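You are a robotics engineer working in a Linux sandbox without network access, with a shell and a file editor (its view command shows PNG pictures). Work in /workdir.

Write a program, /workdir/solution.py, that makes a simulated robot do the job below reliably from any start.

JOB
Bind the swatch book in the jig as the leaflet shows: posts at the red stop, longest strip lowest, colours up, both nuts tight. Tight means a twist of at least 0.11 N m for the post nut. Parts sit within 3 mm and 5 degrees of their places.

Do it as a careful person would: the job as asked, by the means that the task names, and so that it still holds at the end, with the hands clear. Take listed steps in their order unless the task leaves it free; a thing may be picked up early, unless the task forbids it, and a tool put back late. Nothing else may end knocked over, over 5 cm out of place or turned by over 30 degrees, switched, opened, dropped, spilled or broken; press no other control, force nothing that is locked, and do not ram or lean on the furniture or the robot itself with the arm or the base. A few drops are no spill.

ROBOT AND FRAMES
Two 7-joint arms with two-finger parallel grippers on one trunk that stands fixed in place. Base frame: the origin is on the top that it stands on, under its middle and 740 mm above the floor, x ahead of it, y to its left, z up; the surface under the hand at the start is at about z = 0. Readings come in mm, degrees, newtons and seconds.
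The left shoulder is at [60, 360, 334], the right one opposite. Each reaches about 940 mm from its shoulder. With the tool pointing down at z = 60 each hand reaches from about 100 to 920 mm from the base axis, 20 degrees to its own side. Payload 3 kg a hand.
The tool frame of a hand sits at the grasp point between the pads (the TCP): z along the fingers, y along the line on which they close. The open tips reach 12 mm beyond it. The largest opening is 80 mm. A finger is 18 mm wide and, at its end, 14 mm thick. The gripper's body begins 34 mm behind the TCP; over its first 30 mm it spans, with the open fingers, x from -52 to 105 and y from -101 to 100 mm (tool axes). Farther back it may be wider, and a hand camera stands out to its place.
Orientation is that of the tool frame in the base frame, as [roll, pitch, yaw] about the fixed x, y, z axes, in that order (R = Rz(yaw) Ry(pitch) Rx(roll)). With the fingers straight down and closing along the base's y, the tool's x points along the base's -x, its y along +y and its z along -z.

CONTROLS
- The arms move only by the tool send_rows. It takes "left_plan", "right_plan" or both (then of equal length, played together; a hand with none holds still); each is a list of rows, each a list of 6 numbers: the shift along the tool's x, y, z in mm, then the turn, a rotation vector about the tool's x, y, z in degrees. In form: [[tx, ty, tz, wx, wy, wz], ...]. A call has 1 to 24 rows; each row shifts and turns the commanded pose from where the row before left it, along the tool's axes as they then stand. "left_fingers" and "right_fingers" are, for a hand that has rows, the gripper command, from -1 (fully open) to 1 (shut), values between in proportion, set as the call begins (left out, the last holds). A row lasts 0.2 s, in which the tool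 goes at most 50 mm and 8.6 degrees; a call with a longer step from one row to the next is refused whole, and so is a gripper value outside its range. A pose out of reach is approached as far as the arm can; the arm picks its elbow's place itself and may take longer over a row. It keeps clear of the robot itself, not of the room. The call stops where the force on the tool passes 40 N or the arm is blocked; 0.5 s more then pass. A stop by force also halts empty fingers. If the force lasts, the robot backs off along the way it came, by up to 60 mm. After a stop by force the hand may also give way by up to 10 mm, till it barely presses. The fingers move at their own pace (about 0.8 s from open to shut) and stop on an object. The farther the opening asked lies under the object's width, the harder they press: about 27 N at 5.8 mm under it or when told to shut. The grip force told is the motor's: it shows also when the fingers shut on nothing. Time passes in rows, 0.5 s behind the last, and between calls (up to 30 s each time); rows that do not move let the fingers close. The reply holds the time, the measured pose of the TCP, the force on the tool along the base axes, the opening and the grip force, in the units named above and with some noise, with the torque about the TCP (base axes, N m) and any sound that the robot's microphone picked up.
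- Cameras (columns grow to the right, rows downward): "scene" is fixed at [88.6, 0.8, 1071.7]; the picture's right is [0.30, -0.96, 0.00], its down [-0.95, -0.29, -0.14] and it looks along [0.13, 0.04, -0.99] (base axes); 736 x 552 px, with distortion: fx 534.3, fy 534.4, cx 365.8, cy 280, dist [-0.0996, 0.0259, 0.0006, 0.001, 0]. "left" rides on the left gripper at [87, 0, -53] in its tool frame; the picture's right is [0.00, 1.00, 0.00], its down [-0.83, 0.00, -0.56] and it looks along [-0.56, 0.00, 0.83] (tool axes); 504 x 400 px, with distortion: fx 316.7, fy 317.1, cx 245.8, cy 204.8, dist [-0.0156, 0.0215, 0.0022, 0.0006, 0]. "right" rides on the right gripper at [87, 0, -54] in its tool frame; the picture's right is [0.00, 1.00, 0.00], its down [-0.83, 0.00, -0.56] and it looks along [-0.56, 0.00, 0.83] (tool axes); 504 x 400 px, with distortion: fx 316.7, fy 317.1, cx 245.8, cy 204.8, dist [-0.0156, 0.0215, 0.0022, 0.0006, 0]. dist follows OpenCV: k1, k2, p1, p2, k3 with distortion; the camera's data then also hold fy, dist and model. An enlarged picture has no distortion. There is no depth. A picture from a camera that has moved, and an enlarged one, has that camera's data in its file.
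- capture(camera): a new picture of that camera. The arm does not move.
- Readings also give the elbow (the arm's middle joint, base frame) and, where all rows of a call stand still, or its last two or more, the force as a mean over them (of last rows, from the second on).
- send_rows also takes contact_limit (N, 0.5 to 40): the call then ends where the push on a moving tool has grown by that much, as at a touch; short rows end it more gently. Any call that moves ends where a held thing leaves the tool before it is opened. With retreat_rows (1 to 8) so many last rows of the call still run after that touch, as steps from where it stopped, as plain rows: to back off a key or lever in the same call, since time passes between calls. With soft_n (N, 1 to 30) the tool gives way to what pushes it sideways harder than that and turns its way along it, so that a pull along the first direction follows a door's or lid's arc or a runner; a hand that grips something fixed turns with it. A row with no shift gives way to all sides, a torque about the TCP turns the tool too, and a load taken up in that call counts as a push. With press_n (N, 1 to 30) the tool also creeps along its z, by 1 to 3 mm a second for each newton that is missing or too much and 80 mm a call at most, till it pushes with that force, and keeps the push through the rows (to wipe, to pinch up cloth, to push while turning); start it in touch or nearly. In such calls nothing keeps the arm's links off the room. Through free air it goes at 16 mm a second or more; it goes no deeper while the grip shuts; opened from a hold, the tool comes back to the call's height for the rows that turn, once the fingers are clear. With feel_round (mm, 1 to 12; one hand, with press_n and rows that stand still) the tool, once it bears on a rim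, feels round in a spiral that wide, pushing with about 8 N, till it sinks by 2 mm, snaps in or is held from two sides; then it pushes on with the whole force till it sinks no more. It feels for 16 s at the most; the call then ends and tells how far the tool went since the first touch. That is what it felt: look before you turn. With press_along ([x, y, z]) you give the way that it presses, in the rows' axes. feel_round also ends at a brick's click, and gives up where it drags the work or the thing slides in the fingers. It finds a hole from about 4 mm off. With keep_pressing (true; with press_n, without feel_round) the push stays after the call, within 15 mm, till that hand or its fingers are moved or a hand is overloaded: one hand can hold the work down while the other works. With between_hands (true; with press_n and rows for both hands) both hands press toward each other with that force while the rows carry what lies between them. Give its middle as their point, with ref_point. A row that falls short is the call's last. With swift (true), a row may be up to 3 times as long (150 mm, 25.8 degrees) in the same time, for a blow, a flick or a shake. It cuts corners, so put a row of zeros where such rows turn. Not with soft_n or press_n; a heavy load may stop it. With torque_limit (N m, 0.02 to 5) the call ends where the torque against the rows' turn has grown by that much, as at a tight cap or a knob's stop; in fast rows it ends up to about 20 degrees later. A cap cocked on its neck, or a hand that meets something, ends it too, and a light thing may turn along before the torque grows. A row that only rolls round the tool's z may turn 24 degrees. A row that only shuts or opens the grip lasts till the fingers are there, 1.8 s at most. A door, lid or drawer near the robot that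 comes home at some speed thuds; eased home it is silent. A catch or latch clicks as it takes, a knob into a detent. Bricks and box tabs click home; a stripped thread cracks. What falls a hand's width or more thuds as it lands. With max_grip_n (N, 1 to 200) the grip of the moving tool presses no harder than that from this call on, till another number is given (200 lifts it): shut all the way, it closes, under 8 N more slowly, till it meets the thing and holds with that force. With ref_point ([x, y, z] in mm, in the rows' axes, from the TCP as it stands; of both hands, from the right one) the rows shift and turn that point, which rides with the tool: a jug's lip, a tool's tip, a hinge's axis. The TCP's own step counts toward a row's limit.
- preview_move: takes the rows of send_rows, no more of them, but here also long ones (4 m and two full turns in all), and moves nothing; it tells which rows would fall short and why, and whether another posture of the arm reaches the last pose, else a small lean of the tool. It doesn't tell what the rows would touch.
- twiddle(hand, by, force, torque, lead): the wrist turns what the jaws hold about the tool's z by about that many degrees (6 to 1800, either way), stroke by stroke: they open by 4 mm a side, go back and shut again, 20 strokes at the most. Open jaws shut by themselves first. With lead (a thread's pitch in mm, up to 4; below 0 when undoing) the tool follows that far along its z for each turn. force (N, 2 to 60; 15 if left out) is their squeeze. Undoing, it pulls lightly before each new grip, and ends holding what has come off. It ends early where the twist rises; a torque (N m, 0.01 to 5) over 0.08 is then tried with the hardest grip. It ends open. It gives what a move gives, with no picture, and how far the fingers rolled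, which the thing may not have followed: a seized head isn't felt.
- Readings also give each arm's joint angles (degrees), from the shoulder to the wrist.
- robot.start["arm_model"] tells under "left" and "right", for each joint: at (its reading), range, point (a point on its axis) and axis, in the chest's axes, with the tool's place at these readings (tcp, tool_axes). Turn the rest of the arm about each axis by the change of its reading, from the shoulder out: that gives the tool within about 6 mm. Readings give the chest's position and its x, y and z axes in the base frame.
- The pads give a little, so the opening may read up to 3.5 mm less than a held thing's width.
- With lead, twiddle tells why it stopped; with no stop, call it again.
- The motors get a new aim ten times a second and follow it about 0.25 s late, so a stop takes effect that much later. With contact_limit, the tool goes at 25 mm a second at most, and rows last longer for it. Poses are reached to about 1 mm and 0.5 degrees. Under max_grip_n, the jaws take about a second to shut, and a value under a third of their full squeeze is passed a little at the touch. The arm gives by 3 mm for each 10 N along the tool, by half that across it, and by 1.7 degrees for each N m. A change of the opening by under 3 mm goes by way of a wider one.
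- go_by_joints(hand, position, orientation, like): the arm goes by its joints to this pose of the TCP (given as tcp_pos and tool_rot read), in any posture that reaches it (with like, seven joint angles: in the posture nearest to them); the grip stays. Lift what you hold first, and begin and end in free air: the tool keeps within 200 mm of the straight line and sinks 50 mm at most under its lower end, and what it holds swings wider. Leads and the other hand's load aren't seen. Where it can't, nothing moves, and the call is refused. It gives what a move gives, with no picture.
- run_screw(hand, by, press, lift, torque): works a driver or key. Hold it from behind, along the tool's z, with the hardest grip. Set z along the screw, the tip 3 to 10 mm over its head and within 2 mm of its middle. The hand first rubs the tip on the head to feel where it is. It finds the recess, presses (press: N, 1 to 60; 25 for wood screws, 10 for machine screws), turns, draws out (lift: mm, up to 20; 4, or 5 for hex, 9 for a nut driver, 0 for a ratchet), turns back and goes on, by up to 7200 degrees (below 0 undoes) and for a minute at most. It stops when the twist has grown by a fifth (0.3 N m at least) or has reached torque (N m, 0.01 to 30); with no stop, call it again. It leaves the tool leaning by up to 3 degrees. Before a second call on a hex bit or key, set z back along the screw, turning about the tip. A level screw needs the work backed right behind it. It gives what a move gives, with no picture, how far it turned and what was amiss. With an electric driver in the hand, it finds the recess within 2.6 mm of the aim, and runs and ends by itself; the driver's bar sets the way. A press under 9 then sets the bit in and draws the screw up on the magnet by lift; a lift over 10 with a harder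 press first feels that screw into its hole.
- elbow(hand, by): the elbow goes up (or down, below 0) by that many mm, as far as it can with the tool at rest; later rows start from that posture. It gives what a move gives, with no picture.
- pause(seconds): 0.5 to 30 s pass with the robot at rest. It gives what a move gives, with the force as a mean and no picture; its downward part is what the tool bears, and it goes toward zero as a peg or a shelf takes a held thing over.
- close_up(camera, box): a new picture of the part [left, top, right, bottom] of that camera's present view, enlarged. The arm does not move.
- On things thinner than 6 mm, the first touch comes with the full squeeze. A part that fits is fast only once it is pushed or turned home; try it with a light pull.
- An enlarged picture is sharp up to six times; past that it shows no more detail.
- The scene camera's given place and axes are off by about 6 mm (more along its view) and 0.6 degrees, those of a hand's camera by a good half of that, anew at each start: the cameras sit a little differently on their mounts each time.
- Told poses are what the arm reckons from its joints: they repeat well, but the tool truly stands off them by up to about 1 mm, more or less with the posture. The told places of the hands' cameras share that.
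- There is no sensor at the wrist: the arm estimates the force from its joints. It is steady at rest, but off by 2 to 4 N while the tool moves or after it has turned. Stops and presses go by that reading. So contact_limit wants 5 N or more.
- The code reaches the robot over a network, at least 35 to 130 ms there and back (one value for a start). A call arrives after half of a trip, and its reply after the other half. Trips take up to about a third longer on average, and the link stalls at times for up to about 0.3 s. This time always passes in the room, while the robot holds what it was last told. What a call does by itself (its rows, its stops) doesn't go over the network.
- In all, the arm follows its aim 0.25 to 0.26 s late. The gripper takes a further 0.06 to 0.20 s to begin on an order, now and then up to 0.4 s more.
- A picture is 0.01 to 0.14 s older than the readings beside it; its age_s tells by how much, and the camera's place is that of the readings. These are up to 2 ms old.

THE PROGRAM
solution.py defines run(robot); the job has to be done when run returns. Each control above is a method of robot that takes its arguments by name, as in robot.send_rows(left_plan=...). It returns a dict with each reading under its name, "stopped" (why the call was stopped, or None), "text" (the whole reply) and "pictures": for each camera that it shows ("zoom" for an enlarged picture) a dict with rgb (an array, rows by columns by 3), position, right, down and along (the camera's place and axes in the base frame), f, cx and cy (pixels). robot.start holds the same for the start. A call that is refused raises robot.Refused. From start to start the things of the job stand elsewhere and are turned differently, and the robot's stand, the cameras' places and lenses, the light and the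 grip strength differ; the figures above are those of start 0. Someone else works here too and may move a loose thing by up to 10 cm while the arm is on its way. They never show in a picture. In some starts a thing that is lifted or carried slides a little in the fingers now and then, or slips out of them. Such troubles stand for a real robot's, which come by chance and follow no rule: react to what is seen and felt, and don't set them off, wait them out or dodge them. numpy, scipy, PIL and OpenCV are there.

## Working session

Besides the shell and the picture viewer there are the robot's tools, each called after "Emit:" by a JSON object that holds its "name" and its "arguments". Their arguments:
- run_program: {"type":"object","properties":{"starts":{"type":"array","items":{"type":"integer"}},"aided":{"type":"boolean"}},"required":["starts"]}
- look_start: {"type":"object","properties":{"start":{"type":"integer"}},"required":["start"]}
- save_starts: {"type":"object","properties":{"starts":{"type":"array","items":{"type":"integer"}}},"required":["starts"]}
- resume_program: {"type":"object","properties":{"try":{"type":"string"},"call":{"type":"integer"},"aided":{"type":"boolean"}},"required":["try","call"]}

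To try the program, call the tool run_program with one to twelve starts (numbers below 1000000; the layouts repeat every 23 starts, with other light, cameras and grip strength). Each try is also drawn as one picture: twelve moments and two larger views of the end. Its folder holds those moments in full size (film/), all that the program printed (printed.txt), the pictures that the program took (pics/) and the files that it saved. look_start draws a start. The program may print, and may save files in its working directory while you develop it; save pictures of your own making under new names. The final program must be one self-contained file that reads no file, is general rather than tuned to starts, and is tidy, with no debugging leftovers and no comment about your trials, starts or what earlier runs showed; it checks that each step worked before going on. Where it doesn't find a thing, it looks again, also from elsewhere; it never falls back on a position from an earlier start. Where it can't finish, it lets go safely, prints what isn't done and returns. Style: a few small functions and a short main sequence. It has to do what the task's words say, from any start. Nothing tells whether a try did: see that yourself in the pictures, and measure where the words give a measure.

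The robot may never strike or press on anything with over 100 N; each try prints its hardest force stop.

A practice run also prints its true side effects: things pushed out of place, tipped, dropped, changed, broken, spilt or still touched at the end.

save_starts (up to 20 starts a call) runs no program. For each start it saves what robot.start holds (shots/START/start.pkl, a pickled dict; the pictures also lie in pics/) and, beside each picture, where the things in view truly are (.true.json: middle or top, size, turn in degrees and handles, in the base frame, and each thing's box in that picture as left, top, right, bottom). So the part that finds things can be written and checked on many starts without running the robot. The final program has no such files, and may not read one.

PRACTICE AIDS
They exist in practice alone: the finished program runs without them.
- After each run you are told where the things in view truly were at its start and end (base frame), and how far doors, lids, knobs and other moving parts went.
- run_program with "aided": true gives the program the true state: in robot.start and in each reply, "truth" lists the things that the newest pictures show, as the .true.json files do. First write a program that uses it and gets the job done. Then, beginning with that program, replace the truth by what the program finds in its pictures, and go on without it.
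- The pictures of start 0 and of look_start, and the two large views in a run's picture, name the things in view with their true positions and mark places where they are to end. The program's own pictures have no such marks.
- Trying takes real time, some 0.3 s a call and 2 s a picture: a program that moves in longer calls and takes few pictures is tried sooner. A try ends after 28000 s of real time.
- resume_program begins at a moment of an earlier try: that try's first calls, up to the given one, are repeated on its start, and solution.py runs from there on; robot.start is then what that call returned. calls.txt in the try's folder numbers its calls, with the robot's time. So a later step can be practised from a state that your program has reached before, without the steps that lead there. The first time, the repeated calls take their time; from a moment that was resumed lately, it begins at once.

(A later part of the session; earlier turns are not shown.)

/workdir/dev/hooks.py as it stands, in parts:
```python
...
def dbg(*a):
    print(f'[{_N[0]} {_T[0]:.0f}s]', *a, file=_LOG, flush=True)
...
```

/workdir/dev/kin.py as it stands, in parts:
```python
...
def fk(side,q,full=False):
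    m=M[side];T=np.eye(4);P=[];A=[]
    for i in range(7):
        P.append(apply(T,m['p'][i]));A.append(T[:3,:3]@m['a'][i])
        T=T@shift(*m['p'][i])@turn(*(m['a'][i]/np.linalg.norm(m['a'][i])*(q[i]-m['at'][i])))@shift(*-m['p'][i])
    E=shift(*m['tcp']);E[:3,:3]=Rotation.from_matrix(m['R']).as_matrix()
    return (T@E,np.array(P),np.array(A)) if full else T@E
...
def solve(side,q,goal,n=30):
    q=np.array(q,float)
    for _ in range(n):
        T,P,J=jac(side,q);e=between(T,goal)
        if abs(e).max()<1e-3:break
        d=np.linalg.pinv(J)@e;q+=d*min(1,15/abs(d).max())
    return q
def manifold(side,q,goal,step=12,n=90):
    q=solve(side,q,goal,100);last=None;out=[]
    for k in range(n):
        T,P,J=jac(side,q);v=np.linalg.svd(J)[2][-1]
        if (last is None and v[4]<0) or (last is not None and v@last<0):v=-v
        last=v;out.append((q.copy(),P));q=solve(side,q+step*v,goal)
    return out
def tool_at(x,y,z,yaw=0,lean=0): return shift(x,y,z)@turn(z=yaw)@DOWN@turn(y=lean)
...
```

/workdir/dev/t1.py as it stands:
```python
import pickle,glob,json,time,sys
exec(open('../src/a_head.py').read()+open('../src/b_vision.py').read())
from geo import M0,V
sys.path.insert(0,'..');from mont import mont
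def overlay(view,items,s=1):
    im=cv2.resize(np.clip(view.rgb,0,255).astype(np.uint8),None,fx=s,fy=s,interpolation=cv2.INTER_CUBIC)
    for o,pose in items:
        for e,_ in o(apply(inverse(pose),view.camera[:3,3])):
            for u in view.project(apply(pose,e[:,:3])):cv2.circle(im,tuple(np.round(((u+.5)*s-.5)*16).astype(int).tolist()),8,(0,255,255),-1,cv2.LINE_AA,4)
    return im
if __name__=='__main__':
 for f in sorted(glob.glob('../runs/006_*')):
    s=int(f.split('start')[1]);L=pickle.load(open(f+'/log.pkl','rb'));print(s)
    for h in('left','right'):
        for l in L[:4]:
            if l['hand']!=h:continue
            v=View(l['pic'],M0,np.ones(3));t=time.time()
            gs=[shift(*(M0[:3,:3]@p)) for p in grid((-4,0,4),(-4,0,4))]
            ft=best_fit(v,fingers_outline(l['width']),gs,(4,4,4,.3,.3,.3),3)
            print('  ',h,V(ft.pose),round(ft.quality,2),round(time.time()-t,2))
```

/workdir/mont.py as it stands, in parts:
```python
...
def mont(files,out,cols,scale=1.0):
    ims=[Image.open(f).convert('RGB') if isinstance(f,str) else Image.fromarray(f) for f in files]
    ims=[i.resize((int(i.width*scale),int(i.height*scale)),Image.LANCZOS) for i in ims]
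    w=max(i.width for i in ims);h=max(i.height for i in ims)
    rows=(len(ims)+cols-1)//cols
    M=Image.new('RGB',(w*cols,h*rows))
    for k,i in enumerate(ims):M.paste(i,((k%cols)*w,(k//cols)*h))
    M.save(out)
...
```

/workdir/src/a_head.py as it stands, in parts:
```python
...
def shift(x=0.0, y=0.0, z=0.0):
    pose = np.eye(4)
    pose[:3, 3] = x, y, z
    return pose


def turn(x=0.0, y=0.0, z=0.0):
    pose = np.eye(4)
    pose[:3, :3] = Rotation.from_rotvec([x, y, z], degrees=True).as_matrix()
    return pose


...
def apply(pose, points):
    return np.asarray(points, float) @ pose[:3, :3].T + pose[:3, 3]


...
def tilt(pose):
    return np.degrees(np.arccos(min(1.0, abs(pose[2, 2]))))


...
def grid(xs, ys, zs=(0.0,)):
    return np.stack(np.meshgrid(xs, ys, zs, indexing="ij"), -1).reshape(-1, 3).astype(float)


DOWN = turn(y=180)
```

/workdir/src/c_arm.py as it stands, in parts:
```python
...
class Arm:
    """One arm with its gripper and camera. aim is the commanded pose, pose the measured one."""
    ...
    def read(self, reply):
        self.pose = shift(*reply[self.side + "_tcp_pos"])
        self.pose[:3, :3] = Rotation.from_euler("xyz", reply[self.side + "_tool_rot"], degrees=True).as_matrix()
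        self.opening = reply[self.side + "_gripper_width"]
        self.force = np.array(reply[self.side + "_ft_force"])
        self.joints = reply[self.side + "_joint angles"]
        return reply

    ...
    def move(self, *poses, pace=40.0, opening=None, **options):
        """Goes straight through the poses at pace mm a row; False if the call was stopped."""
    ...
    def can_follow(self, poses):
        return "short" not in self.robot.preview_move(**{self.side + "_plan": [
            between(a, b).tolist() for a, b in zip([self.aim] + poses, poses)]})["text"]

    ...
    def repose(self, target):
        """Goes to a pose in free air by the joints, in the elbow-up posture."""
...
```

```bash
cd /workdir && cat > /tmp/k.py <<'EOF'
import sys;sys.path.insert(0,'dev')
from kin import *
for goal in [tool_at(270,316,70,90)]:
    for q,P in manifold('left',[12,20,0,150,180,-15,-80],goal,22,34):print(q,'elbow',P[3],'wrist',P[5])
print()
for q,P in manifold('left',[0,15,0,165,0,5,0],tool_at(370,371,12,0),22,24):print(q,'elbow',P[3],'wrist',P[5])
EOF
python /tmp/k.py
```

```text
[ 12.2   9.6  -0.7 157.1 180.5 -13.2 -78.9] elbow [191.4 332.3 631.9] wrist [356.3 299.1 277. ]
[ 21.6   9.7 -13.3 157.4 189.8 -13.3 -91.1] elbow [190.3 328.6 632. ] wrist [357.9 317.7 277. ]
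[  31.    10.1  -25.9  158.2  199.2  -13.5 -103.3] elbow [188.6 324.7 632.3] wrist [355.6 336.3 277. ]
[  40.2   10.7  -38.3  159.5  208.8  -13.8 -115.6] elbow [186.3 320.  632.7] wrist [349.3 354.1 277. ]
[  49.3   11.6  -50.2  161.2  218.7  -14.4 -128.1] elbow [183.4 313.7 633. ] wrist [339.2 370.3 277. ]
[  58.2   13.2  -61.5  163.4  229.1  -15.4 -140.7] elbow [179.9 304.3 632.9] wrist [325.7 384.1 277. ]
[  66.6   15.9  -71.7  166.   240.2  -17.5 -153.4] elbow [176.2 288.6 631. ] wrist [309.3 394.7 277. ]
[  74.    21.4  -79.5  168.7  251.9  -22.2 -165.3] elbow [173.6 257.9 623. ] wrist [292.3 401.1 277. ]
[  78.9   31.   -82.6  170.5  261.5  -31.1 -172.6] elbow [173.4 206.6 599.4] wrist [281.3 403.2 277. ]
[  82.3   44.8  -82.2  171.1  268.7  -44.3 -175. ] elbow [172.  142.1 550.4] wrist [277.6 403.6 277. ]
[  85.1   59.9  -80.5  171.   274.1  -58.8 -174.5] elbow [165.1  87.5 480.9] wrist [278.5 403.5 277. ]
[  87.9   75.1  -78.3  170.4  279.   -73.4 -172.3] elbow [152.1  53.2 399.4] wrist [281.8 403.2 277. ]
[  91.1   90.1  -75.8  169.6  284.   -87.6 -168.8] elbow [134.2  42.3 313.3] wrist [287.1 402.3 277. ]
[  94.8  104.8  -72.9  168.4  289.6 -101.2 -163.9] elbow [113.8  54.9 229.8] wrist [294.3 400.5 277. ]
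[  99.3  118.9  -69.7  166.8  296.3 -113.7 -157.2] elbow [ 94.1  87.9 156.2] wrist [304.  397.1 277. ]
[ 104.8  131.8  -66.1  164.9  304.4 -124.4 -148.4] elbow [ 78.3 134.3  98.4] wrist [316.  390.9 277. ]
[ 111.7  142.9  -61.9  162.8  313.7 -132.7 -137.5] elbow [ 68.6 184.8  58.4] wrist [329.4 380.8 277. ]
[ 120.3  152.   -56.7  160.7  323.7 -138.4 -125.1] elbow [ 64.8 231.3  33.8] wrist [341.9 366.7 277. ]
[ 131.   158.7  -49.7  159.1  333.4 -141.9 -112.9] elbow [ 65.  269.6  20.2] wrist [351.  350.2 277. ]
[ 143.8  163.4  -40.2  158.1  341.7 -143.8 -102.1] elbow [ 67.2 298.9  13.2] wrist [356.  334.5 277. ]
[ 158.1  166.2  -28.7  157.5  348.5 -144.8  -93.3] elbow [ 69.9 321.    9.9] wrist [357.8 321.  277. ]
[ 173.3  167.7  -16.   157.2  354.1 -145.2  -86. ] elbow [ 72.7 338.4   8.4] wrist [357.7 309.8 277. ]
[ 188.7  168.2   -2.6  157.1  359.1 -145.4  -79.5] elbow [ 75.5 353.6   7.9] wrist [356.5 299.9 277. ]
[ 204.2  168.    10.8  157.2  363.9 -145.3  -73.1] elbow [ 78.7 368.3   8.1] wrist [354.2 290.4 277. ]
[ 219.5  166.9   23.8  157.4  369.2 -145.   -66.2] elbow [ 82.7 384.3   9.1] wrist [350.5 280.5 277. ]
[ 234.3  164.6   36.   157.8  375.5 -144.3  -58. ] elbow [ 88.2 403.8  11.6] wrist [344.6 269.4 277. ]
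[ 247.9  160.8   46.3  158.7  383.2 -142.8  -47.9] elbow [ 96.4 428.9  16.9] wrist [335.3 257.1 277. ]
[ 259.4  154.9   54.3  160.1  392.5 -140.   -36.1] elbow [109.2 461.2  27.5] wrist [321.9 245.  277. ]
[ 268.7  146.7   60.   162.   402.5 -135.2  -23.6] elbow [128.5 500.4  47.3] wrist [305.3 235.4 277. ]
[ 276.2  136.3   64.5  164.1  412.2 -127.9  -12. ] elbow [155.  543.   80.9] wrist [288.4 230.  277. ]
[ 282.3  124.1   68.4  166.1  420.8 -118.1   -2.3] elbow [187.1 582.6 131.8] wrist [273.6 228.1 277. ]
[ 287.2  110.4   71.7  167.8  428.  -106.2    5.1] elbow [219.7 611.1 199.7] wrist [262.2 228.4 277. ]
[291.1  95.9  74.7 169.1 433.9 -92.9  10.6] elbow [246.9 622.2 280.1] wrist [253.8 229.5 277. ]
[294.5  80.9  77.4 170.1 439.1 -78.9  14.6] elbow [263.9 613.1 366.1] wrist [247.8 230.9 277. ]

[ -2.   18.   -0.2 167.4  -0.6  -5.4  -1.6] elbow [236.2 366.3 609.1] wrist [282.1 368.5 219. ]
[ -2.6  18.2   4.8 166.9  16.5  -5.3 -14.4] elbow [237.  360.9 608.7] wrist [284.8 349.  219. ]
[ -2.   18.7   8.3 165.6  33.6  -4.8 -27.5] elbow [238.8 354.  607.4] wrist [292.  330.3 219. ]
[  1.2  19.2   8.7 163.4  50.1  -3.7 -40.6] elbow [240.9 343.5 605.6] wrist [303.3 313.7 219. ]
[  8.5  19.7   3.9 161.   64.3  -1.5 -52. ] elbow [241.4 326.8 603.8] wrist [315.9 301.6 219. ]
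[ 20.2  20.4  -6.  159.2  74.2   2.2 -59.6] elbow [238.4 303.3 601.9] wrist [325.5 295.1 219. ]
[ 34.6  21.8 -19.  158.1  80.8   7.  -63.8] elbow [231.6 274.  598.5] wrist [331.2 292.1 219. ]
[ 49.5  24.8 -32.4 157.6  85.5  13.1 -65.9] elbow [221.  239.4 591.6] wrist [334.  290.7 219. ]
[ 63.9  30.3 -45.  157.4  89.7  20.9 -66.5] elbow [204.8 197.2 577.6] wrist [335.  290.3 219. ]
[ 76.5  38.8 -55.2 157.6  93.7  31.1 -66.1] elbow [180.6 147.1 550.7] wrist [334.3 290.6 219. ]
[ 86.7  50.4 -62.1 158.   98.   43.4 -64.4] elbow [148.1  96.2 505.8] wrist [332.1 291.6 219. ]
[ 94.8  63.9 -65.8 158.6 102.5  57.  -61.9] elbow [110.2  56.  443.1] wrist [328.5 293.4 219. ]
[101.6  78.  -67.1 159.5 107.5  70.9 -58.4] elbow [ 71.2  35.1 368.2] wrist [323.9 296.1 219. ]
[108.   92.2 -66.3 160.5 113.2  84.4 -54.1] elbow [ 34.6  37.3 288.6] wrist [318.4 299.7 219. ]
[114.9 105.8 -63.4 161.7 119.9  97.1 -48.7] elbow [  3.4  62.  212.3] wrist [312.  304.9 219. ]
[122.7 118.  -58.  163.1 128.  108.2 -42.2] elbow [-20.8 104.4 147.2] wrist [304.8 311.9 219. ]
[131.8 127.9 -50.  164.4 137.2 117.1 -34.8] elbow [-37.7 156.   98.2] wrist [297.8 320.8 219. ]
[142.2 135.  -39.7 165.6 147.3 123.4 -26.9] elbow [-48.6 208.7  65.6] wrist [291.5 331.2 219. ]
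[153.2 139.7 -27.8 166.6 157.7 127.5 -18.9] elbow [-55.6 258.4  45.9] wrist [286.8 342.5 219. ]
[164.7 142.3 -15.  167.2 168.1 129.8 -11. ] elbow [-59.9 304.8  35.3] wrist [283.6 354.2 219. ]
[176.3 143.3  -1.8 167.4 178.5 130.6  -3.1] elbow [-62.5 349.3  31.5] wrist [282.2 366.1 219. ]
[187.9 142.7  11.4 167.3 189.  130.2   4.7] elbow [-63.6 393.5  33.6] wrist [282.3 378.1 219. ]
[199.5 140.6  24.3 166.8 199.5 128.3  12.6] elbow [-63.1 439.4  42.1] wrist [284.1 390.1 219. ]
[210.7 136.5  36.5 165.9 209.9 124.7  20.6] elbow [-60.5 488.5  59.1] wrist [287.6 401.9 219. ]
```

```bash
cd /workdir && cat > dev/x2.py <<'EOF'

def tool_at(x,y,z,yaw=0,lean=0): return shift(x,y,z)@turn(z=yaw)@DOWN@turn(y=lean)
def gj(a,t,like):
    ang=Rotation.from_matrix(t[:3,:3]).as_euler("xyz",degrees=True)
    try:
        a.read(a.robot.go_by_joints(hand=a.side,position=t[:3,3].tolist(),orientation=ang.tolist(),like=like));a.aim=t
    except a.robot.Refused: pass
def run(robot):
    L,R=Arm(robot,'left'),Arm(robot,'right')
    R.move(shift(z=100)@R.aim);R.repose(tool_at(350,-600,380,-40))
    L.move(shift(z=100)@L.aim);L.repose(tool_at(340,330,400,0,27))
    L.move(tool_at(300,150,200,0))
    gj(L,tool_at(270,316,160,90),[-17,3,38,160,150,-22,-42])
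    for z in (120,80,45,80,120,160,200,240,100): L.move(tool_at(270,316,z,90))
    for y,yaw in ((450,180),(316,90),(525,180),(316,90),(600,180),(316,90),(675,180),(316,90)):
        dbg('--',y)
        L.move(tool_at(270,y,100,yaw));L.move(tool_at(270,y,45,yaw));L.move(tool_at(270,y,100,yaw))
    for x,y,yaw,lean in ((240,350,90,0),(220,350,90,0),(220,320,90,0),(220,290,90,0),(220,350,90,20),(220,350,90,-20),(220,330,90,30),(220,396,0,0),(220,396,180,0),(152,491,180,0),(220,500,180,0)):
        dbg('??',x,y,yaw,lean);L.can_follow([tool_at(x,y,100,yaw,lean),tool_at(x,y,70,yaw,lean),tool_at(x,y,30,yaw,lean)])
    dbg('-- out')
    for p in ((270,150),(270,0),(270,150),(270,316)):L.move(tool_at(*p,100,90))
EOF
cat > dev/mk.sh <<'EOF'
#!/bin/sh
cd /workdir; cat "$@" > solution.py; python -c "import ast;ast.parse(open('solution.py').read())"
EOF
chmod +x dev/mk.sh; dev/mk.sh src/a_head.py src/b_vision.py src/c_arm.py dev/x2.py dev/hooks.py
```

```text
(no output)
```

Emit:
{"name": "run_program", "arguments": {"starts": [5], "aided": true}}

```text
start 5: the program ran to its end; ended at 73 s after 54 calls; force stops 0; side effects: none; picture: runs/008_start5/film.png
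truly, at the start (base frame, mm): back cover middle [414.0, 214.0, 19.0], turned -60.0 degrees; colour strip middle [390.0, -400.0, 2.0], turned 7.0 degrees; colour strip middle [386.0, 372.0, 2.0], turned 0.0 degrees; colour strip middle [270.0, 225.0, 14.0], turned 0.0 degrees; colour strip middle [270.0, 300.0, 14.0], turned 0.0 degrees; colour strip middle [267.0, -221.0, 14.0], turned 1.0 degrees; colour strip middle [270.0, -300.0, 14.0], turned 0.0 degrees; colour strip middle [270.0, 150.0, 14.0], turned 0.0 degrees; front cover middle [154.0, -83.0, 2.0], turned 5.0 degrees; post nut middle [411.0, -188.0, 12.0], turned 4.0 degrees; post nut middle [467.0, -313.0, 12.0], turned 127.0 degrees; green ink can middle [635.0, -330.0, 46.0], turned -87.0 degrees; leaflet middle [606.0, -15.0, 133.0], turned -88.0 degrees; orange ink can middle [645.0, -465.0, 46.0], turned -80.0 degrees; keeper bar middle [335.0, -510.0, 15.0], turned 0.0 degrees
truly, at the end (base frame, mm): back cover middle [414.0, 214.0, 19.0], turned -60.0 degrees; colour strip middle [390.0, -400.0, 2.0], turned 7.0 degrees; colour strip middle [270.0, 225.0, 14.0], turned 0.0 degrees; colour strip middle [270.0, 300.0, 14.0], turned 0.0 degrees; colour strip middle [267.0, -221.0, 14.0], turned 1.0 degrees; colour strip middle [270.0, -300.0, 14.0], turned 0.0 degrees; colour strip middle [270.0, 150.0, 14.0], turned 0.0 degrees; front cover middle [154.0, -83.0, 2.0], turned 5.0 degrees; post nut middle [411.0, -188.0, 12.0], turned 4.0 degrees; post nut middle [467.0, -313.0, 12.0], turned 127.0 degrees; thumb nut middle [400.0, -590.0, 13.0], turned 180.0 degrees; thumb nut middle [400.0, -658.0, 13.0], turned 180.0 degrees; keeper bar middle [335.0, -510.0, 15.0], turned 0.0 degrees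; glass ball middle [197.0, -583.0, 16.0], turned -90.0 degrees; steel ball middle [197.0, -625.0, 16.0], turned -90.0 degrees; plastic ball middle [197.0, -667.0, 16.0], turned -90.0 degrees
```

```bash
cd /workdir && sed -e 's/<module>//; s/ w 79.9//' runs/008_start5/log.txt | cut -c1-330
```

```text
[1 1s]     r [530.2, -227.0, 397.6] [-180.0, 0.1, 179.9] F [2.3, 0.9, 0.8] q [10, -13, 5, 123, 1, 70, 15]  
[2 4s]    repose< r [349.5, -600.2, 380.1] [180.0, -0.1, 140.2] F [2.7, 1.0, 0.9] q [-38, -32, -1, 143, -1, 70, 1]  
[3 5s]     l [566.1, 351.8, 368.4] [-180.0, 0.1, 180.0] F [1.1, 1.0, -0.6] q [2, -9, -1, 123, 0, 66, 1]  
[4 6s]    repose< l [339.5, 330.1, 400.2] [-179.9, -26.6, -179.8] F [3.3, 1.4, 0.5] q [12, -32, -6, 137, 0, 101, 8]  
[5 8s]     l [299.5, 150.8, 199.7] [179.9, -0.1, -179.8] F [-0.3, 2.2, 1.2] q [25, -30, 20, 168, 15, 41, 31]  
[6 12s]    gj< l [269.6, 315.9, 159.8] [-179.9, 0.1, -90.0] F [3.0, -2.8, -3.0] q [-102, 17, 124, 160, 153, -33, -44]  
[7 13s]     l [270.0, 316.4, 119.9] [-179.9, 0.1, -90.0] F [-0.3, -3.1, -1.2] q [-80, 9, 100, 160, 156, -24, -48]  
[8 14s]     l [270.0, 315.6, 80.1] [-179.9, 0.0, -90.0] F [0.8, -3.2, -1.4] q [-39, 12, 64, 162, 140, -17, -27]  
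[9 16s]     l [269.8, 316.3, 44.3] [180.0, -0.1, -89.9] F [1.9, -4.5, 0.5] q [-1, 13, 31, 166, 119, -7, 1]  
[10 17s]     l [270.0, 315.9, 79.9] [-179.8, 0.2, -90.1] F [1.8, -5.0, -2.8] q [-45, 13, 72, 163, 133, -18, -18]  
[11 18s]     l [269.9, 316.0, 119.8] [-179.9, 0.1, -90.0] F [0.8, -3.7, -3.8] q [-78, 13, 101, 161, 147, -25, -36]  
[12 19s]     l [270.0, 316.3, 159.8] [-179.9, 0.2, -90.0] F [0.0, -3.7, -3.4] q [-102, 17, 125, 160, 154, -33, -44]  
[13 20s]     l [269.9, 316.1, 169.2] [-179.9, 0.1, -90.0] F [2.6, -2.7, -4.5] q [-120, 13, 139, 158, 163, -33, -57]  ['left hand out of reach, approached as far as the arm can: row 1 (row 1: joint 5, 6 at its end (1 is at the shoulder); short by 11.0 mm and 0.0 degrees)']
[14 20s]     l [269.9, 316.1, 169.3] [-179.9, 0.1, -90.0] F [3.1, -2.3, -4.9] q [-120, 13, 139, 158, 164, -33, -57]  ['left hand out of reach, approached as far as the arm can: row 1 (row 1: joint 5, 6 at its end (1 is at the shoulder); short by 35.0 mm and 0.0 degrees)']
[15 22s]     l [270.2, 316.1, 99.9] [-179.8, -0.4, -89.9] F [1.2, -4.6, -1.0] q [-54, 8, 74, 160, 156, -19, -48]  
[15 22s] -- 450
[16 25s]     l [270.7, 450.5, 99.7] [179.6, -0.1, -0.1] F [1.2, -7.6, -2.4] q [-81, 10, 66, 157, 154, -21, 9]  
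[17 26s]     l [270.3, 449.5, 44.6] [179.7, -0.2, 0.0] F [2.8, -5.0, -2.5] q [-41, 15, 33, 161, 128, -10, 43]  
[18 27s]     l [269.9, 449.3, 99.9] [-179.8, -0.2, -0.1] F [0.4, -5.6, -4.8] q [-83, 10, 69, 158, 152, -21, 12]  
[18 27s] -- 316
[19 30s]     l [270.4, 315.6, 100.1] [-179.8, -0.1, -90.0] F [1.4, -3.7, -1.2] q [-65, 17, 91, 164, 133, -24, -19]  
[20 32s]     l [270.1, 315.0, 45.8] [-179.8, 0.0, -90.0] F [1.8, -2.4, -2.5] q [2, 10, 31, 169, 107, -6, 16]  
[21 33s]     l [270.3, 315.8, 100.4] [-179.8, -0.1, -90.2] F [1.3, -3.3, -2.0] q [-65, 19, 92, 164, 129, -25, -15]  
[21 33s] -- 525
[22 36s]     l [270.4, 525.2, 99.5] [179.5, 0.0, 0.0] F [2.3, -6.0, -2.1] q [-94, 19, 67, 152, 140, -26, 8]  
[23 37s]     l [270.1, 524.5, 44.4] [179.6, -0.3, 0.2] F [2.5, -4.7, -3.2] q [-69, 22, 44, 155, 122, -17, 30]  
[24 38s]     l [269.5, 524.3, 100.2] [-179.9, -0.2, -0.1] F [2.7, -6.0, -3.8] q [-94, 18, 67, 152, 140, -26, 8]  
[24 38s] -- 316
[25 41s]     l [270.6, 315.9, 100.5] [-179.8, 0.0, -90.2] F [2.3, -1.6, -2.1] q [-66, 19, 93, 165, 128, -25, -14]  
[26 43s]     l [270.1, 315.3, 45.2] [179.9, 0.1, -89.9] F [1.2, -2.6, -1.7] q [0, 10, 34, 170, 101, -6, 22]  
[27 45s]     l [270.3, 315.6, 100.4] [-179.7, -0.2, -90.1] F [2.7, -3.3, -2.5] q [-66, 19, 93, 164, 130, -24, -15]  
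[27 45s] -- 600
[28 48s]     l [269.3, 599.9, 99.5] [179.9, 0.0, 0.2] F [1.5, -7.2, -4.2] q [-100, 26, 62, 143, 134, -32, 1]  
[29 49s]     l [270.6, 600.1, 44.7] [179.8, 0.0, 0.1] F [1.3, -6.3, -3.4] q [-85, 30, 47, 144, 122, -26, 14]  
[30 50s]     l [270.4, 599.8, 99.9] [-180.0, 0.1, 0.0] F [1.9, -5.4, -3.2] q [-99, 26, 61, 143, 134, -32, 1]  
[30 50s] -- 316
[31 53s]     l [270.2, 315.8, 100.7] [179.9, -0.1, -90.2] F [0.8, -3.2, -1.7] q [-65, 20, 92, 164, 129, -25, -15]  
[32 54s]     l [270.1, 315.4, 45.3] [-180.0, 0.0, -90.0] F [0.7, -3.3, -2.3] q [2, 10, 32, 170, 104, -6, 20]  
[33 56s]     l [269.6, 315.6, 100.3] [-179.6, 0.0, -90.1] F [0.0, -2.2, -2.8] q [-66, 19, 93, 165, 129, -24, -14]  
[33 56s] -- 675
[34 59s]     l [270.1, 675.4, 99.1] [179.7, -0.3, 0.0] F [1.3, -5.0, -2.4] q [-82, 26, 32, 128, 156, -33, -32]  
[35 60s]     l [270.1, 674.8, 44.5] [179.8, -0.5, -0.1] F [1.7, -5.8, -2.7] q [-76, 32, 26, 127, 150, -27, -26]  
[36 61s]     l [269.9, 674.5, 99.1] [179.9, -0.4, -0.1] F [1.8, -6.0, -3.3] q [-83, 26, 33, 128, 155, -32, -31]  
[36 61s] -- 316
[37 64s]     l [269.5, 315.0, 101.0] [-179.9, -0.2, -90.0] F [2.1, -2.7, -1.0] q [-60, 11, 82, 161, 148, -21, -38]  
[38 65s]     l [270.1, 315.2, 45.3] [-180.0, -0.4, -89.9] F [1.2, -4.4, -1.4] q [-4, 12, 34, 166, 118, -8, 2]  
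[39 67s]     l [270.2, 315.6, 100.8] [-179.8, -0.1, -90.1] F [1.5, -4.5, -3.8] q [-63, 13, 88, 162, 141, -22, -29]  
[39 67s] ?? 240 350 90 0
[40 67s]   preview left left hand would fall short: row 1 (row 1: the arm would meet the robot's body; short by 33.0 mm and 0.0 degrees; no clear posture reaches the last pose from here; it does with the tool turned by [-21.0, 21.0, 0.0] degrees about th
[40 67s] ?? 220 350 90 0
[41 67s]   preview left left hand would fall short: row 1, 2, 3 (row 1: the arm would meet the robot's body; short by 50.0 mm and 0.0 degrees; no clear posture reaches the last pose from here)
[41 67s] ?? 220 320 90 0
[42 67s]   preview left left hand would fall short: row 1, 2, 3 (row 1: the arm would meet the robot's body; short by 40.0 mm and 0.0 degrees; no clear posture reaches the last pose from here)
[42 67s] ?? 220 290 90 0
[43 67s]   preview left left hand would fall short: row 1, 2, 3 (row 1: the arm would meet the robot's body; short by 43.0 mm and 0.0 degrees; no clear posture reaches the last pose from here; it does with the tool turned by [0.0, 30.0, 0.0] degrees abou
[43 67s] ?? 220 350 90 20
[44 67s]   preview left left hand would fall short: row 1, 2, 3 (row 1: the arm would meet the robot's body; short by 50.0 mm and 16.0 degrees; no clear posture reaches the last pose from here)
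[44 67s] ?? 220 350 90 -20
[45 67s]   preview left left hand would fall short: row 1, 2, 3 (row 1: the arm would meet the robot's body; short by 49.0 mm and 16.0 degrees; no clear posture reaches the last pose from here)
[45 67s] ?? 220 330 90 30
[46 67s]   preview left left hand would fall short: row 1, 2, 3 (row 1: the arm would meet the robot's body; short by 43.0 mm and 24.0 degrees; no clear posture reaches the last pose from here)
[46 67s] ?? 220 396 0 0
[47 67s]   preview left left hand would fall short: row 1, 2, 3 (row 1: the arm would meet the robot's body; short by 79.0 mm and 75.0 degrees; no clear posture reaches the last pose from here; it does with the tool turned by [-21.0, 21.0, 0.0] degrees a
[47 67s] ?? 220 396 180 0
[48 67s]   preview left left hand would fall short: row 1, 2, 3 (row 1: the arm would meet the robot's body; short by 64.0 mm and 61.0 degrees; another posture of the arm reaches the last pose)
[48 67s] ?? 152 491 180 0
[49 67s]   preview left left hand would fall short: row 1, 2, 3 (row 1: the arm would meet the robot's body; short by 195.0 mm and 83.0 degrees; no clear posture reaches the last pose from here; it does with the tool turned by [-30.0, 0.0, 0.0] degrees a
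[49 67s] ?? 220 500 180 0
[50 67s]   preview left left hand would fall short: row 1, 2, 3 (row 1: the arm would meet the robot's body; short by 154.0 mm and 72.0 degrees; another posture of the arm reaches the last pose)
[50 67s] -- out
[51 69s]     l [269.9, 149.3, 100.6] [-180.0, -0.1, -89.9] F [2.1, -1.9, -2.2] q [-9, 23, 65, 148, 135, -30, 6]  
[52 70s]     l [269.6, 19.3, 99.4] [-179.6, -0.6, -90.0] F [2.4, -3.2, -0.5] q [43, 26, 20, 123, 164, -33, -16]  ['left hand out of reach, approached as far as the arm can: row 4 (row 4: joint 5, 6 at its end (1 is at the shoulder); short by 20.0 mm and 1.0 degrees)']
[53 72s]     l [269.0, 150.8, 100.6] [-179.8, -0.1, -90.2] F [0.0, -4.0, -2.0] q [11, 16, 41, 144, 156, -25, -18]  
[54 73s]     l [269.3, 316.0, 99.9] [-179.8, -0.2, -90.4] F [0.7, -6.1, -2.0] q [-55, 8, 75, 160, 156, -19, -47]  
[54 73s] cpu 0.15737414400000005
```

```bash
cd /workdir && python - <<'EOF'
import json,glob
for s in range(12):
    seen={}
    for f in glob.glob(f'shots/{s}/**/*.true.json',recursive=True):
        d=json.load(open(f))
        it=d if isinstance(d,list) else d.get('things',d)
        for t in it:
            p=t.get('middle') or t.get('top')
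            seen[(t['name'],tuple(round(x) for x in p))]=t
    if s==0: print(list(seen.values())[1])
    out=[]
    for (n,p),t in sorted(seen.items(),key=lambda kv:-kv[0][1][1]):
        if any(k in n for k in('strip','cover','post nut','leaflet')):
            tn=[v for k,v in t.items() if 'turn' in k]
            L=max(t['size'])
            if 'strip' in n and p[2]==14 and abs(tn[0])<3 and abs(p[0]-270)<6: continue
            out.append(f"{n.split()[-1][:3] if 'cover' not in n else n[:4]}{L if 'strip' in n else ''}{list(p)}@{tn[0]:.0f}".replace(' ','').replace('.0',''))
    print(s,' '.join(out))
EOF
```

```text
Traceback (most recent call last):
  File "<stdin>", line 9, in <module>
TypeError: 'NoneType' object is not iterable
```

```bash
cd /workdir && f=$(ls shots/0/pics/*scene.true.json shots/0/*scene.true.json 2>/dev/null | head -1); head -c 700 $f; echo; cat dev/t2.py | head -40
```

```text
{"time_s": 0.0, "things": [{"name": "back cover", "centre": [192.0, 58.0, 24.0], "size": [176.0, 50.0, 37.0], "yaw": -69.0, "tilt": 5, "foot_top_z": [0.0, 47.0], "box": [305, 281, 394, 312]}, {"name": "colour strip", "centre": [309.0, -377.0, 13.0], "size": [165.0, 50.0, 3.0], "yaw": 9.0, "tilt": 7, "foot_top_z": [0.0, 25.0], "box": [557, 265, 585, 348]}, {"name": "colour strip", "centre": [243.0, 382.0, 13.0], "size": [154.0, 50.0, 3.0], "yaw": -10.0, "tilt": 8, "foot_top_z": [0.0, 26.0], "box": [178, 186, 233, 264]}, {"name": "colour strip", "centre": [270.0, 223.0, 14.0], "size": [143.0, 50.0, 3.0], "yaw": 0.0, "tilt": 0, "foot_top_z": [12.0, 15.0], "box": [259, 200, 306, 272]}, {"name": 
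from t1 import *
ims=[]
for f in sorted(glob.glob('../runs/006_*')):
    s=int(f.split('start')[1]);L=pickle.load(open(f+'/log.pkl','rb'));print(s)
    th=json.load(open(f'../shots/{s%23}/pics/000_scene.true.json'))['things']
    for h in('left','right'):
        Ls=[l for l in L[:4] if l['hand']==h]
        gs=[shift(*(M0[:3,:3]@p)) for p in grid((-6,-3,0,3,6),(-6,-3,0,3,6),(-4,0,4))]
        fts=[best_fit(View(l['pic'],M0,np.ones(3)),fingers_outline(l['width']),gs,(4,4,4,.3,.3,.3),2) for l in Ls]
        ft=max(fts,key=lambda f:f.quality);M=inverse(ft.pose)@M0
        print(' ',h,[(V(f.pose)[:3],round(f.quality,2)) for f in fts])
        for l in Ls:
            t=time.time();v=View(l['pic'],l['pose']@M,white_balance(Ls[-1]['pic']),finger_blocks(l['pose'],l['width']));it=[];o=''
            for p in PLATES:
                r=find_plate(v,p)
                if r:
                    tr=[t for t in th if t['size'][0]==p.length][0]
                    o+=f" {p.paint[:3]} {r.quality:.2f}/{np.hypot(*(r.pose[:2,3]-tr['centre'][:2])):.0f}/{wrap(heading(r.pose)-180-tr['yaw']):.0f}/{tilt(r.pose)-tr['tilt']:.0f}";it.append((plate_outline(p),r.pose))
            r=find_jig(v)
            if r:o+=f" JIG {r.quality:.2f} {r.pose[:2,3].round()} {heading(r.pose):.1f}";it.append((jig_outline,r.pose))
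            for r in find_nuts(v):o+=f" NUT {r.quality:.2f} {r.pose[:2,3].round()}";it.append((nut_outline,r.pose))
            print('    ',o,round(time.time()-t,1))
```

```bash
cd /workdir && cat > dev/lay.py <<'EOF'
import json,glob,sys
for s in map(int,sys.argv[1:]):
    seen={}
    for f in glob.glob(f'shots/{s}/**/*.true.json',recursive=True):
        for t in json.load(open(f))['things']:
            p=t.get('centre') or t.get('top')
            seen[(t['name'],tuple(round(x) for x in p))]=t
    out=[]
    for (n,p),t in sorted(seen.items(),key=lambda kv:-kv[0][1][1]):
        if any(k in n for k in('strip','cover','post nut','leaflet')):
            L=max(t['size'])
            if 'strip' in n and p[2]==14 and abs(t['yaw'])<3 and abs(p[0]-270)<6: continue
            out.append(f"{n.split()[-1][:3] if 'cover' not in n else n[:4]}{L if 'strip' in n else ''}{list(p)}@{t['yaw']:.0f}".replace(' ','').replace('.0','')+(f"/{t['tilt']}" if t.get('tilt') else ''))
    print(s,' '.join(out))
EOF
python dev/lay.py 0 1 2 3 4 5 6 7 8 9 10 11; python - <<'EOF'
import pickle,sys
sys.path.insert(0,'/workdir');from mont import mont
ims=[]
for s in (2,3,6,10):
    L=pickle.load(open(f'/workdir/runs/006_start{s}/log.pkl','rb'))
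    print(s,[(l['hand'],l['pose'][:3,3].round().tolist()) for l in L])
    ims+=[l['pic']['rgb'] for l in L[:4] if (l['pose'][1,3]>-100 if s!=10 else l['pose'][1,3]<500)]
mont(ims,'/tmp/a.png',3)
EOF
```

```text
0 str154[243,382,13]@-10/8 back[192,58,24]@-69/5 lea[603,0,133]@-90 fron[180,-129,2]@-28 nut[482,-248,12]@140 nut[372,-265,12]@149 str165[309,-377,13]@9/7
1 str154[281,376,14]@-7 str143[235,231,12]@2/8 str99[259,152,14]@2 back[428,146,25]@-100/4 lea[606,-17,133]@-91 fron[146,-68,2]@29 nut[441,-178,12]@110 nut[426,-296,12]@31 str165[308,-374,13]@6/8
2 str154[276,697,14]@-5 str143[237,526,12]@-2/9 str99[277,450,14]@-1 lea[604,300,133]@-90 back[389,272,28]@143/13 fron[270,150,14]@0 nut[359,142,12]@147 nut[473,70,12]@55 str165[321,-82,11]@-6/7
3 str154[228,805,11]@8/22 back[429,599,19]@88 lea[590,363,133]@-88 fron[383,284,2]@13 nut[442,203,12]@-119 nut[369,143,12]@-21 str165[333,-13,8]@19/15
4 str154[335,700,10]@-12/6 back[364,453,25]@-104/4 lea[584,340,133]@-91 nut[430,171,12]@143 fron[274,151,14]@2 nut[384,125,12]@-171 str165[253,-108,11]@-10/23
5 str154[386,372,2]@0 back[414,214,19]@-60 lea[606,-15,133]@-88 fron[154,-83,2]@5 nut[411,-188,12]@4 nut[467,-313,12]@127 str165[390,-400,2]@7
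6 str154[256,678,14]@-1 str143[223,531,11]@-1/7 str99[274,458,14]@3 lea[591,290,133]@-89 back[424,259,26]@-86/20 fron[243,152,13]@2/15 nut[377,127,12]@-5 nut[450,120,12]@-175 str165[334,-102,10]@-10/6
7 str154[229,697,11]@5/7 str99[258,449,14]@5 back[411,401,19]@-43 lea[604,300,133]@-90 nut[361,169,12]@136 nut[409,153,12]@79 fron[270,150,14]@0 str110[264,8,14]@-2 str165[192,-101,9]@18/5
8 back[412,556,19]@40 str99[152,491,2]@0 nut[369,296,12]@-6 fron[270,250,14]@0 nut[433,149,12]@125 str165[304,17,13]@3/8
9 str154[181,736,12]@3/8 str132[216,644,14]@-2 str143[220,575,14]@0 str99[220,500,14]@0 lea[562,361,133]@-90 back[353,261,28]@-60/6 fron[83,243,2]@6 str121[216,131,14]@-2 nut[330,130,12]@137 str110[220,50,14]@0 str165[182,-58,12]@11/14
10 str154[215,515,9]@2/17 back[377,216,26]@110/5 lea[583,198,133]@-96 fron[276,-51,14]@-3 nut[475,-154,12]@-64 nut[417,-246,12]@-36 str165[280,-309,12]@13/13
11 str154[278,370,14]@2 back[420,159,19]@128 lea[606,38,133]@-91 fron[270,-150,14]@0 nut[380,-213,12]@144 str110[263,-297,14]@0 nut[420,-320,12]@179 str165[238,-410,10]@-9/20
2 [('left', [340.0, 640.0, 400.0]), ('right', [340.0, 20.0, 400.0]), ('right', [340.0, -290.0, 400.0]), ('left', [340.0, 330.0, 400.0]), ('left', [340.0, 330.0, 400.0]), ('left', [340.0, 330.0, 400.0]), ('right', [340.0, -290.0, 400.0]), ('right', [340.0, -290.0, 400.0])]
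3 [('left', [340.0, 640.0, 400.0]), ('right', [340.0, 20.0, 401.0]), ('right', [340.0, -290.0, 400.0]), ('left', [340.0, 330.0, 400.0]), ('left', [340.0, 330.0, 400.0]), ('left', [340.0, 330.0, 400.0]), ('right', [340.0, -290.0, 400.0]), ('right', [340.0, -290.0, 400.0])]
6 [('left', [339.0, 640.0, 400.0]), ('right', [340.0, 20.0, 400.0]), ('right', [340.0, -290.0, 400.0]), ('left', [340.0, 330.0, 400.0]), ('left', [340.0, 330.0, 400.0]), ('left', [340.0, 330.0, 400.0]), ('right', [340.0, -290.0, 400.0]), ('right', [340.0, -290.0, 400.0])]
10 [('left', [340.0, 640.0, 400.0]), ('right', [340.0, 19.0, 400.0]), ('right', [340.0, -290.0, 400.0]), ('left', [340.0, 330.0, 400.0]), ('left', [340.0, 330.0, 400.0]), ('left', [340.0, 330.0, 400.0]), ('right', [340.0, -290.0, 400.0]), ('right', [340.0, -290.0, 400.0])]
```

View /tmp/a.png

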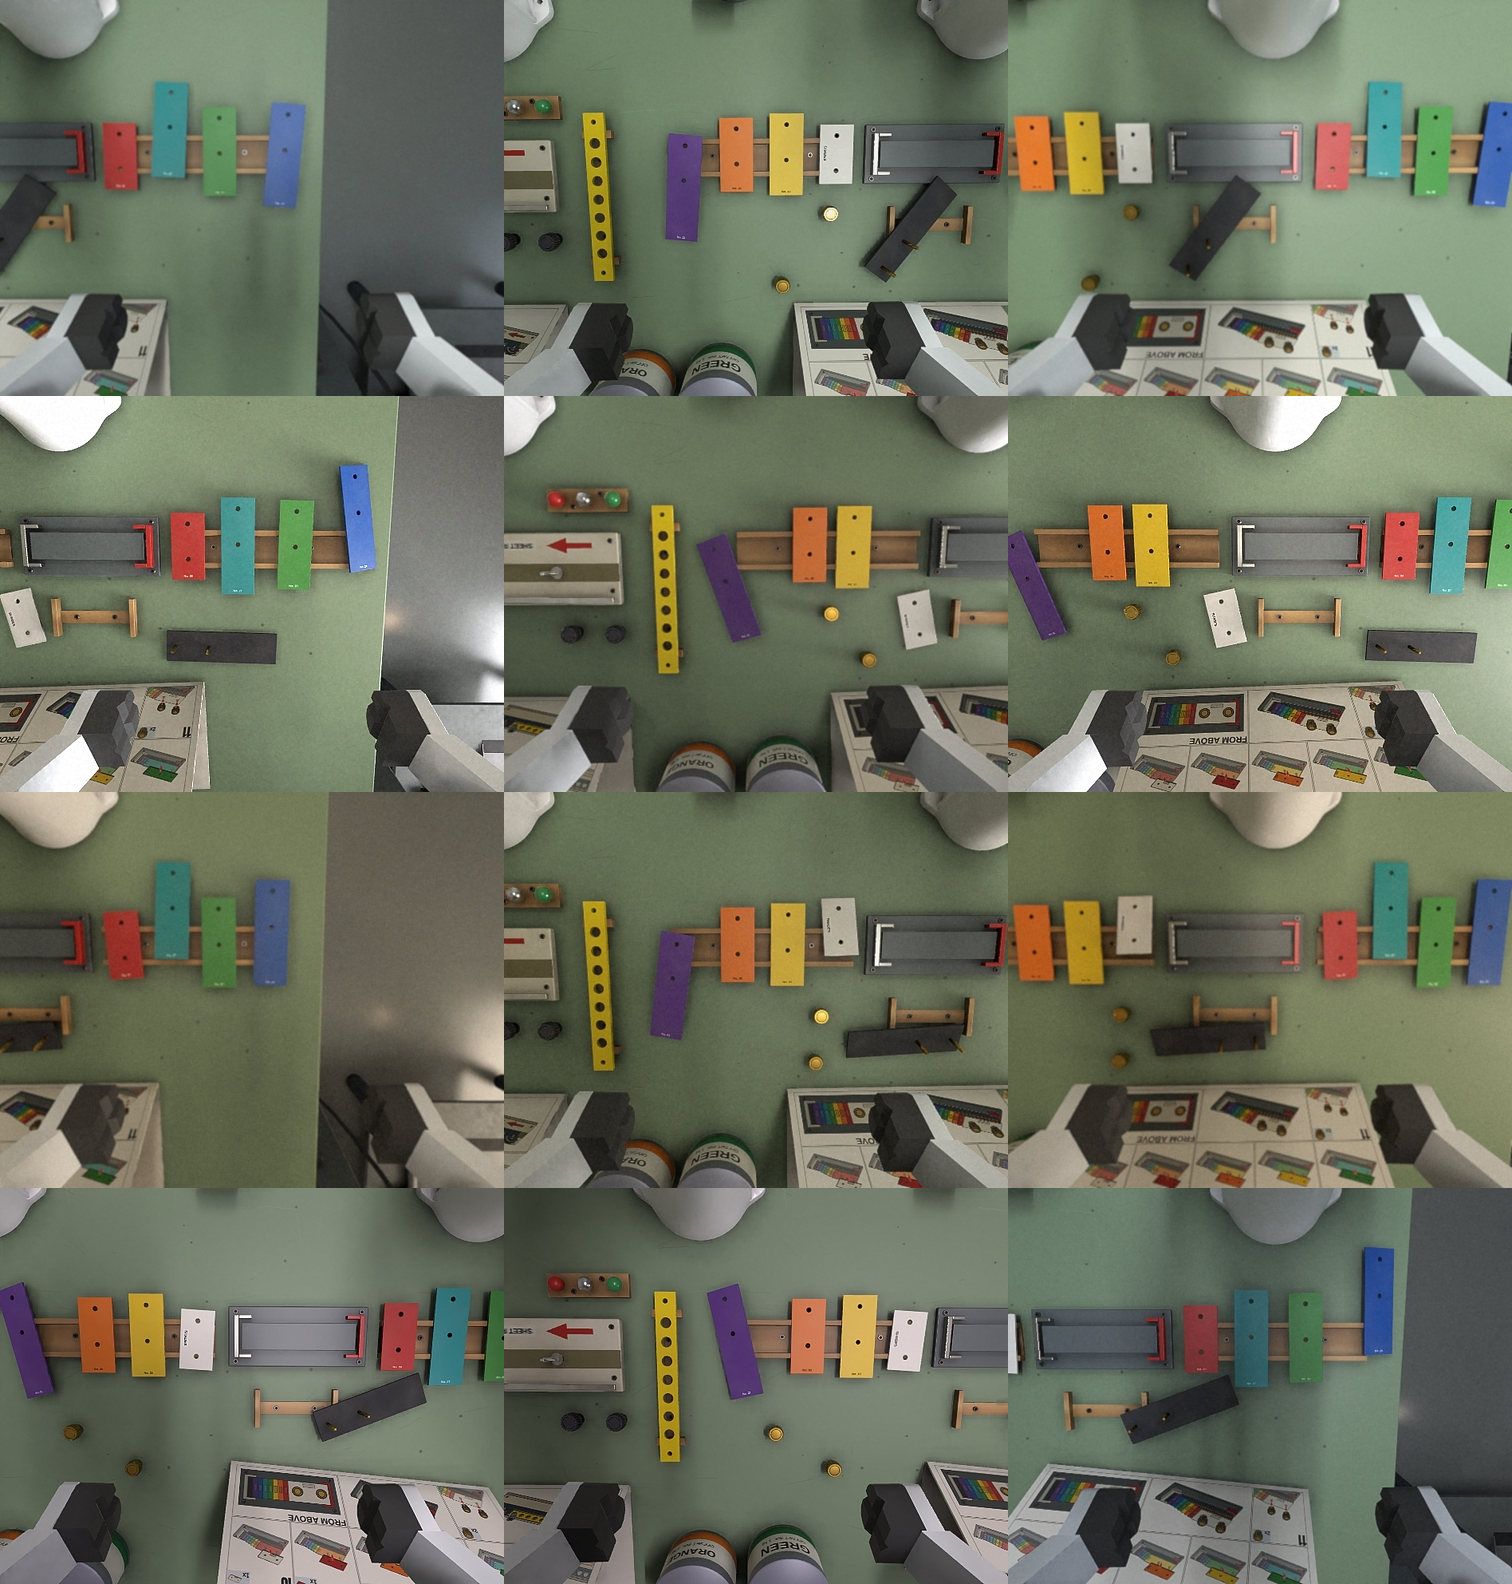

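```bash
cd /workdir && cat > /tmp/k.py <<'EOF'
import sys;sys.path.insert(0,'dev')
from kin import *
def show(ra,rb,z,seed):
    a=solve('left',[0,-5,0,165,0,20,60],tool_at(60+ra,360,z,60));b=solve('left',seed,tool_at(60+rb,360,z,60))
    print(ra,rb,z,a,b)
    for s in np.linspace(0,1,7):
        T=fk('left',a+(b-a)*s);pl=apply(T,grid((-120,120),(-25,25),[12]));h=apply(T,grid((-52,105),(-100,100),[-34]))
        print('   ',T[:3,3],'tilt %.0f'%tilt(T),'plate low %.0f'%pl[:,2].min(),'hand low %.0f maxx %.0f'%(h[:,2].min(),h[:,0].max()))
show(335,335,110,[-45,25,55,140,140,-31,-70])
show(335,260,100,[-55,19,67,152,140,-26,-70])
show(400,260,100,[-55,19,67,152,140,-26,-70])
EOF
python /tmp/k.py; python - <<'EOF'
import cv2
ims=[cv2.imread(f'/workdir/runs/008_start5/film/{n}') for n in sorted(__import__('os').listdir('/workdir/runs/008_start5/film'))]
print(ims[0].shape)
import numpy as np
cv2.imwrite('/tmp/a.png',np.hstack([cv2.resize(ims[i][0:400,0:420],None,fx=1.2,fy=1.2) for i in (3,7,9)]))
EOF
```

```text
335 335 110 [ -0.   -5.8  -0.  167.9  -0.   17.9  60. ] [-48.   25.3  58.2 139.2 139.3 -33.8 -76.8]
    [395. 360. 110.] tilt 0 plate low 98 hand low 144 maxx 508
    [446.6 369.9 116.2] tilt 10 plate low 97 hand low 131 maxx 552
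    [480.7 391.6 118.9] tilt 17 plate low 87 hand low 113 maxx 578
    [489.3 415.2 115.4] tilt 21 plate low 72 hand low 97 maxx 582
    [471.6 425.9 106.4] tilt 20 plate low 60 hand low 90 maxx 567
    [435.1 409.6  99.8] tilt 13 plate low 62 hand low 102 maxx 539
    [395. 360. 110.] tilt 0 plate low 98 hand low 144 maxx 508
335 260 100 [ -0.   -3.4  -0.  167.7  -0.   15.7  60. ] [-57.7  17.3  68.6 153.6 139.8 -25.4 -72.6]
    [395. 360. 100.] tilt 0 plate low 88 hand low 134 maxx 508
    [423.9 370.1 100.9] tilt 7 plate low 86 hand low 122 maxx 532
    [438.1 389.3  99.6] tilt 13 plate low 76 hand low 106 maxx 541
    [432.1 408.5  95.5] tilt 15 plate low 63 hand low 92 maxx 532
    [405.5 416.4  90.2] tilt 14 plate low 55 hand low 88 maxx 507
    [364.4 402.   88.9] tilt 9 plate low 59 hand low 100 maxx 471
    [320. 360. 100.] tilt 0 plate low 88 hand low 134 maxx 433
400 260 100 [ -0.    4.6  -0.  156.2  -0.   19.2  60. ] [-57.7  17.3  68.6 153.6 139.8 -25.4 -72.6]
    [460. 360. 100.] tilt 0 plate low 88 hand low 134 maxx 573
    [478.9 359.1  99.4] tilt 9 plate low 80 hand low 116 maxx 587
    [484.4 373.   97.7] tilt 15 plate low 79 hand low 104 maxx 586
    [469.5 392.   93.5] tilt 17 plate low 66 hand low 89 maxx 567
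    [432.6 403.1  88.7] tilt 16 plate low 56 hand low 85 maxx 532
    [379.1 394.5  88.4] tilt 10 plate low 60 hand low 98 maxx 485
    [320. 360. 100.] tilt 0 plate low 88 hand low 134 maxx 433
(400, 640, 3)
```

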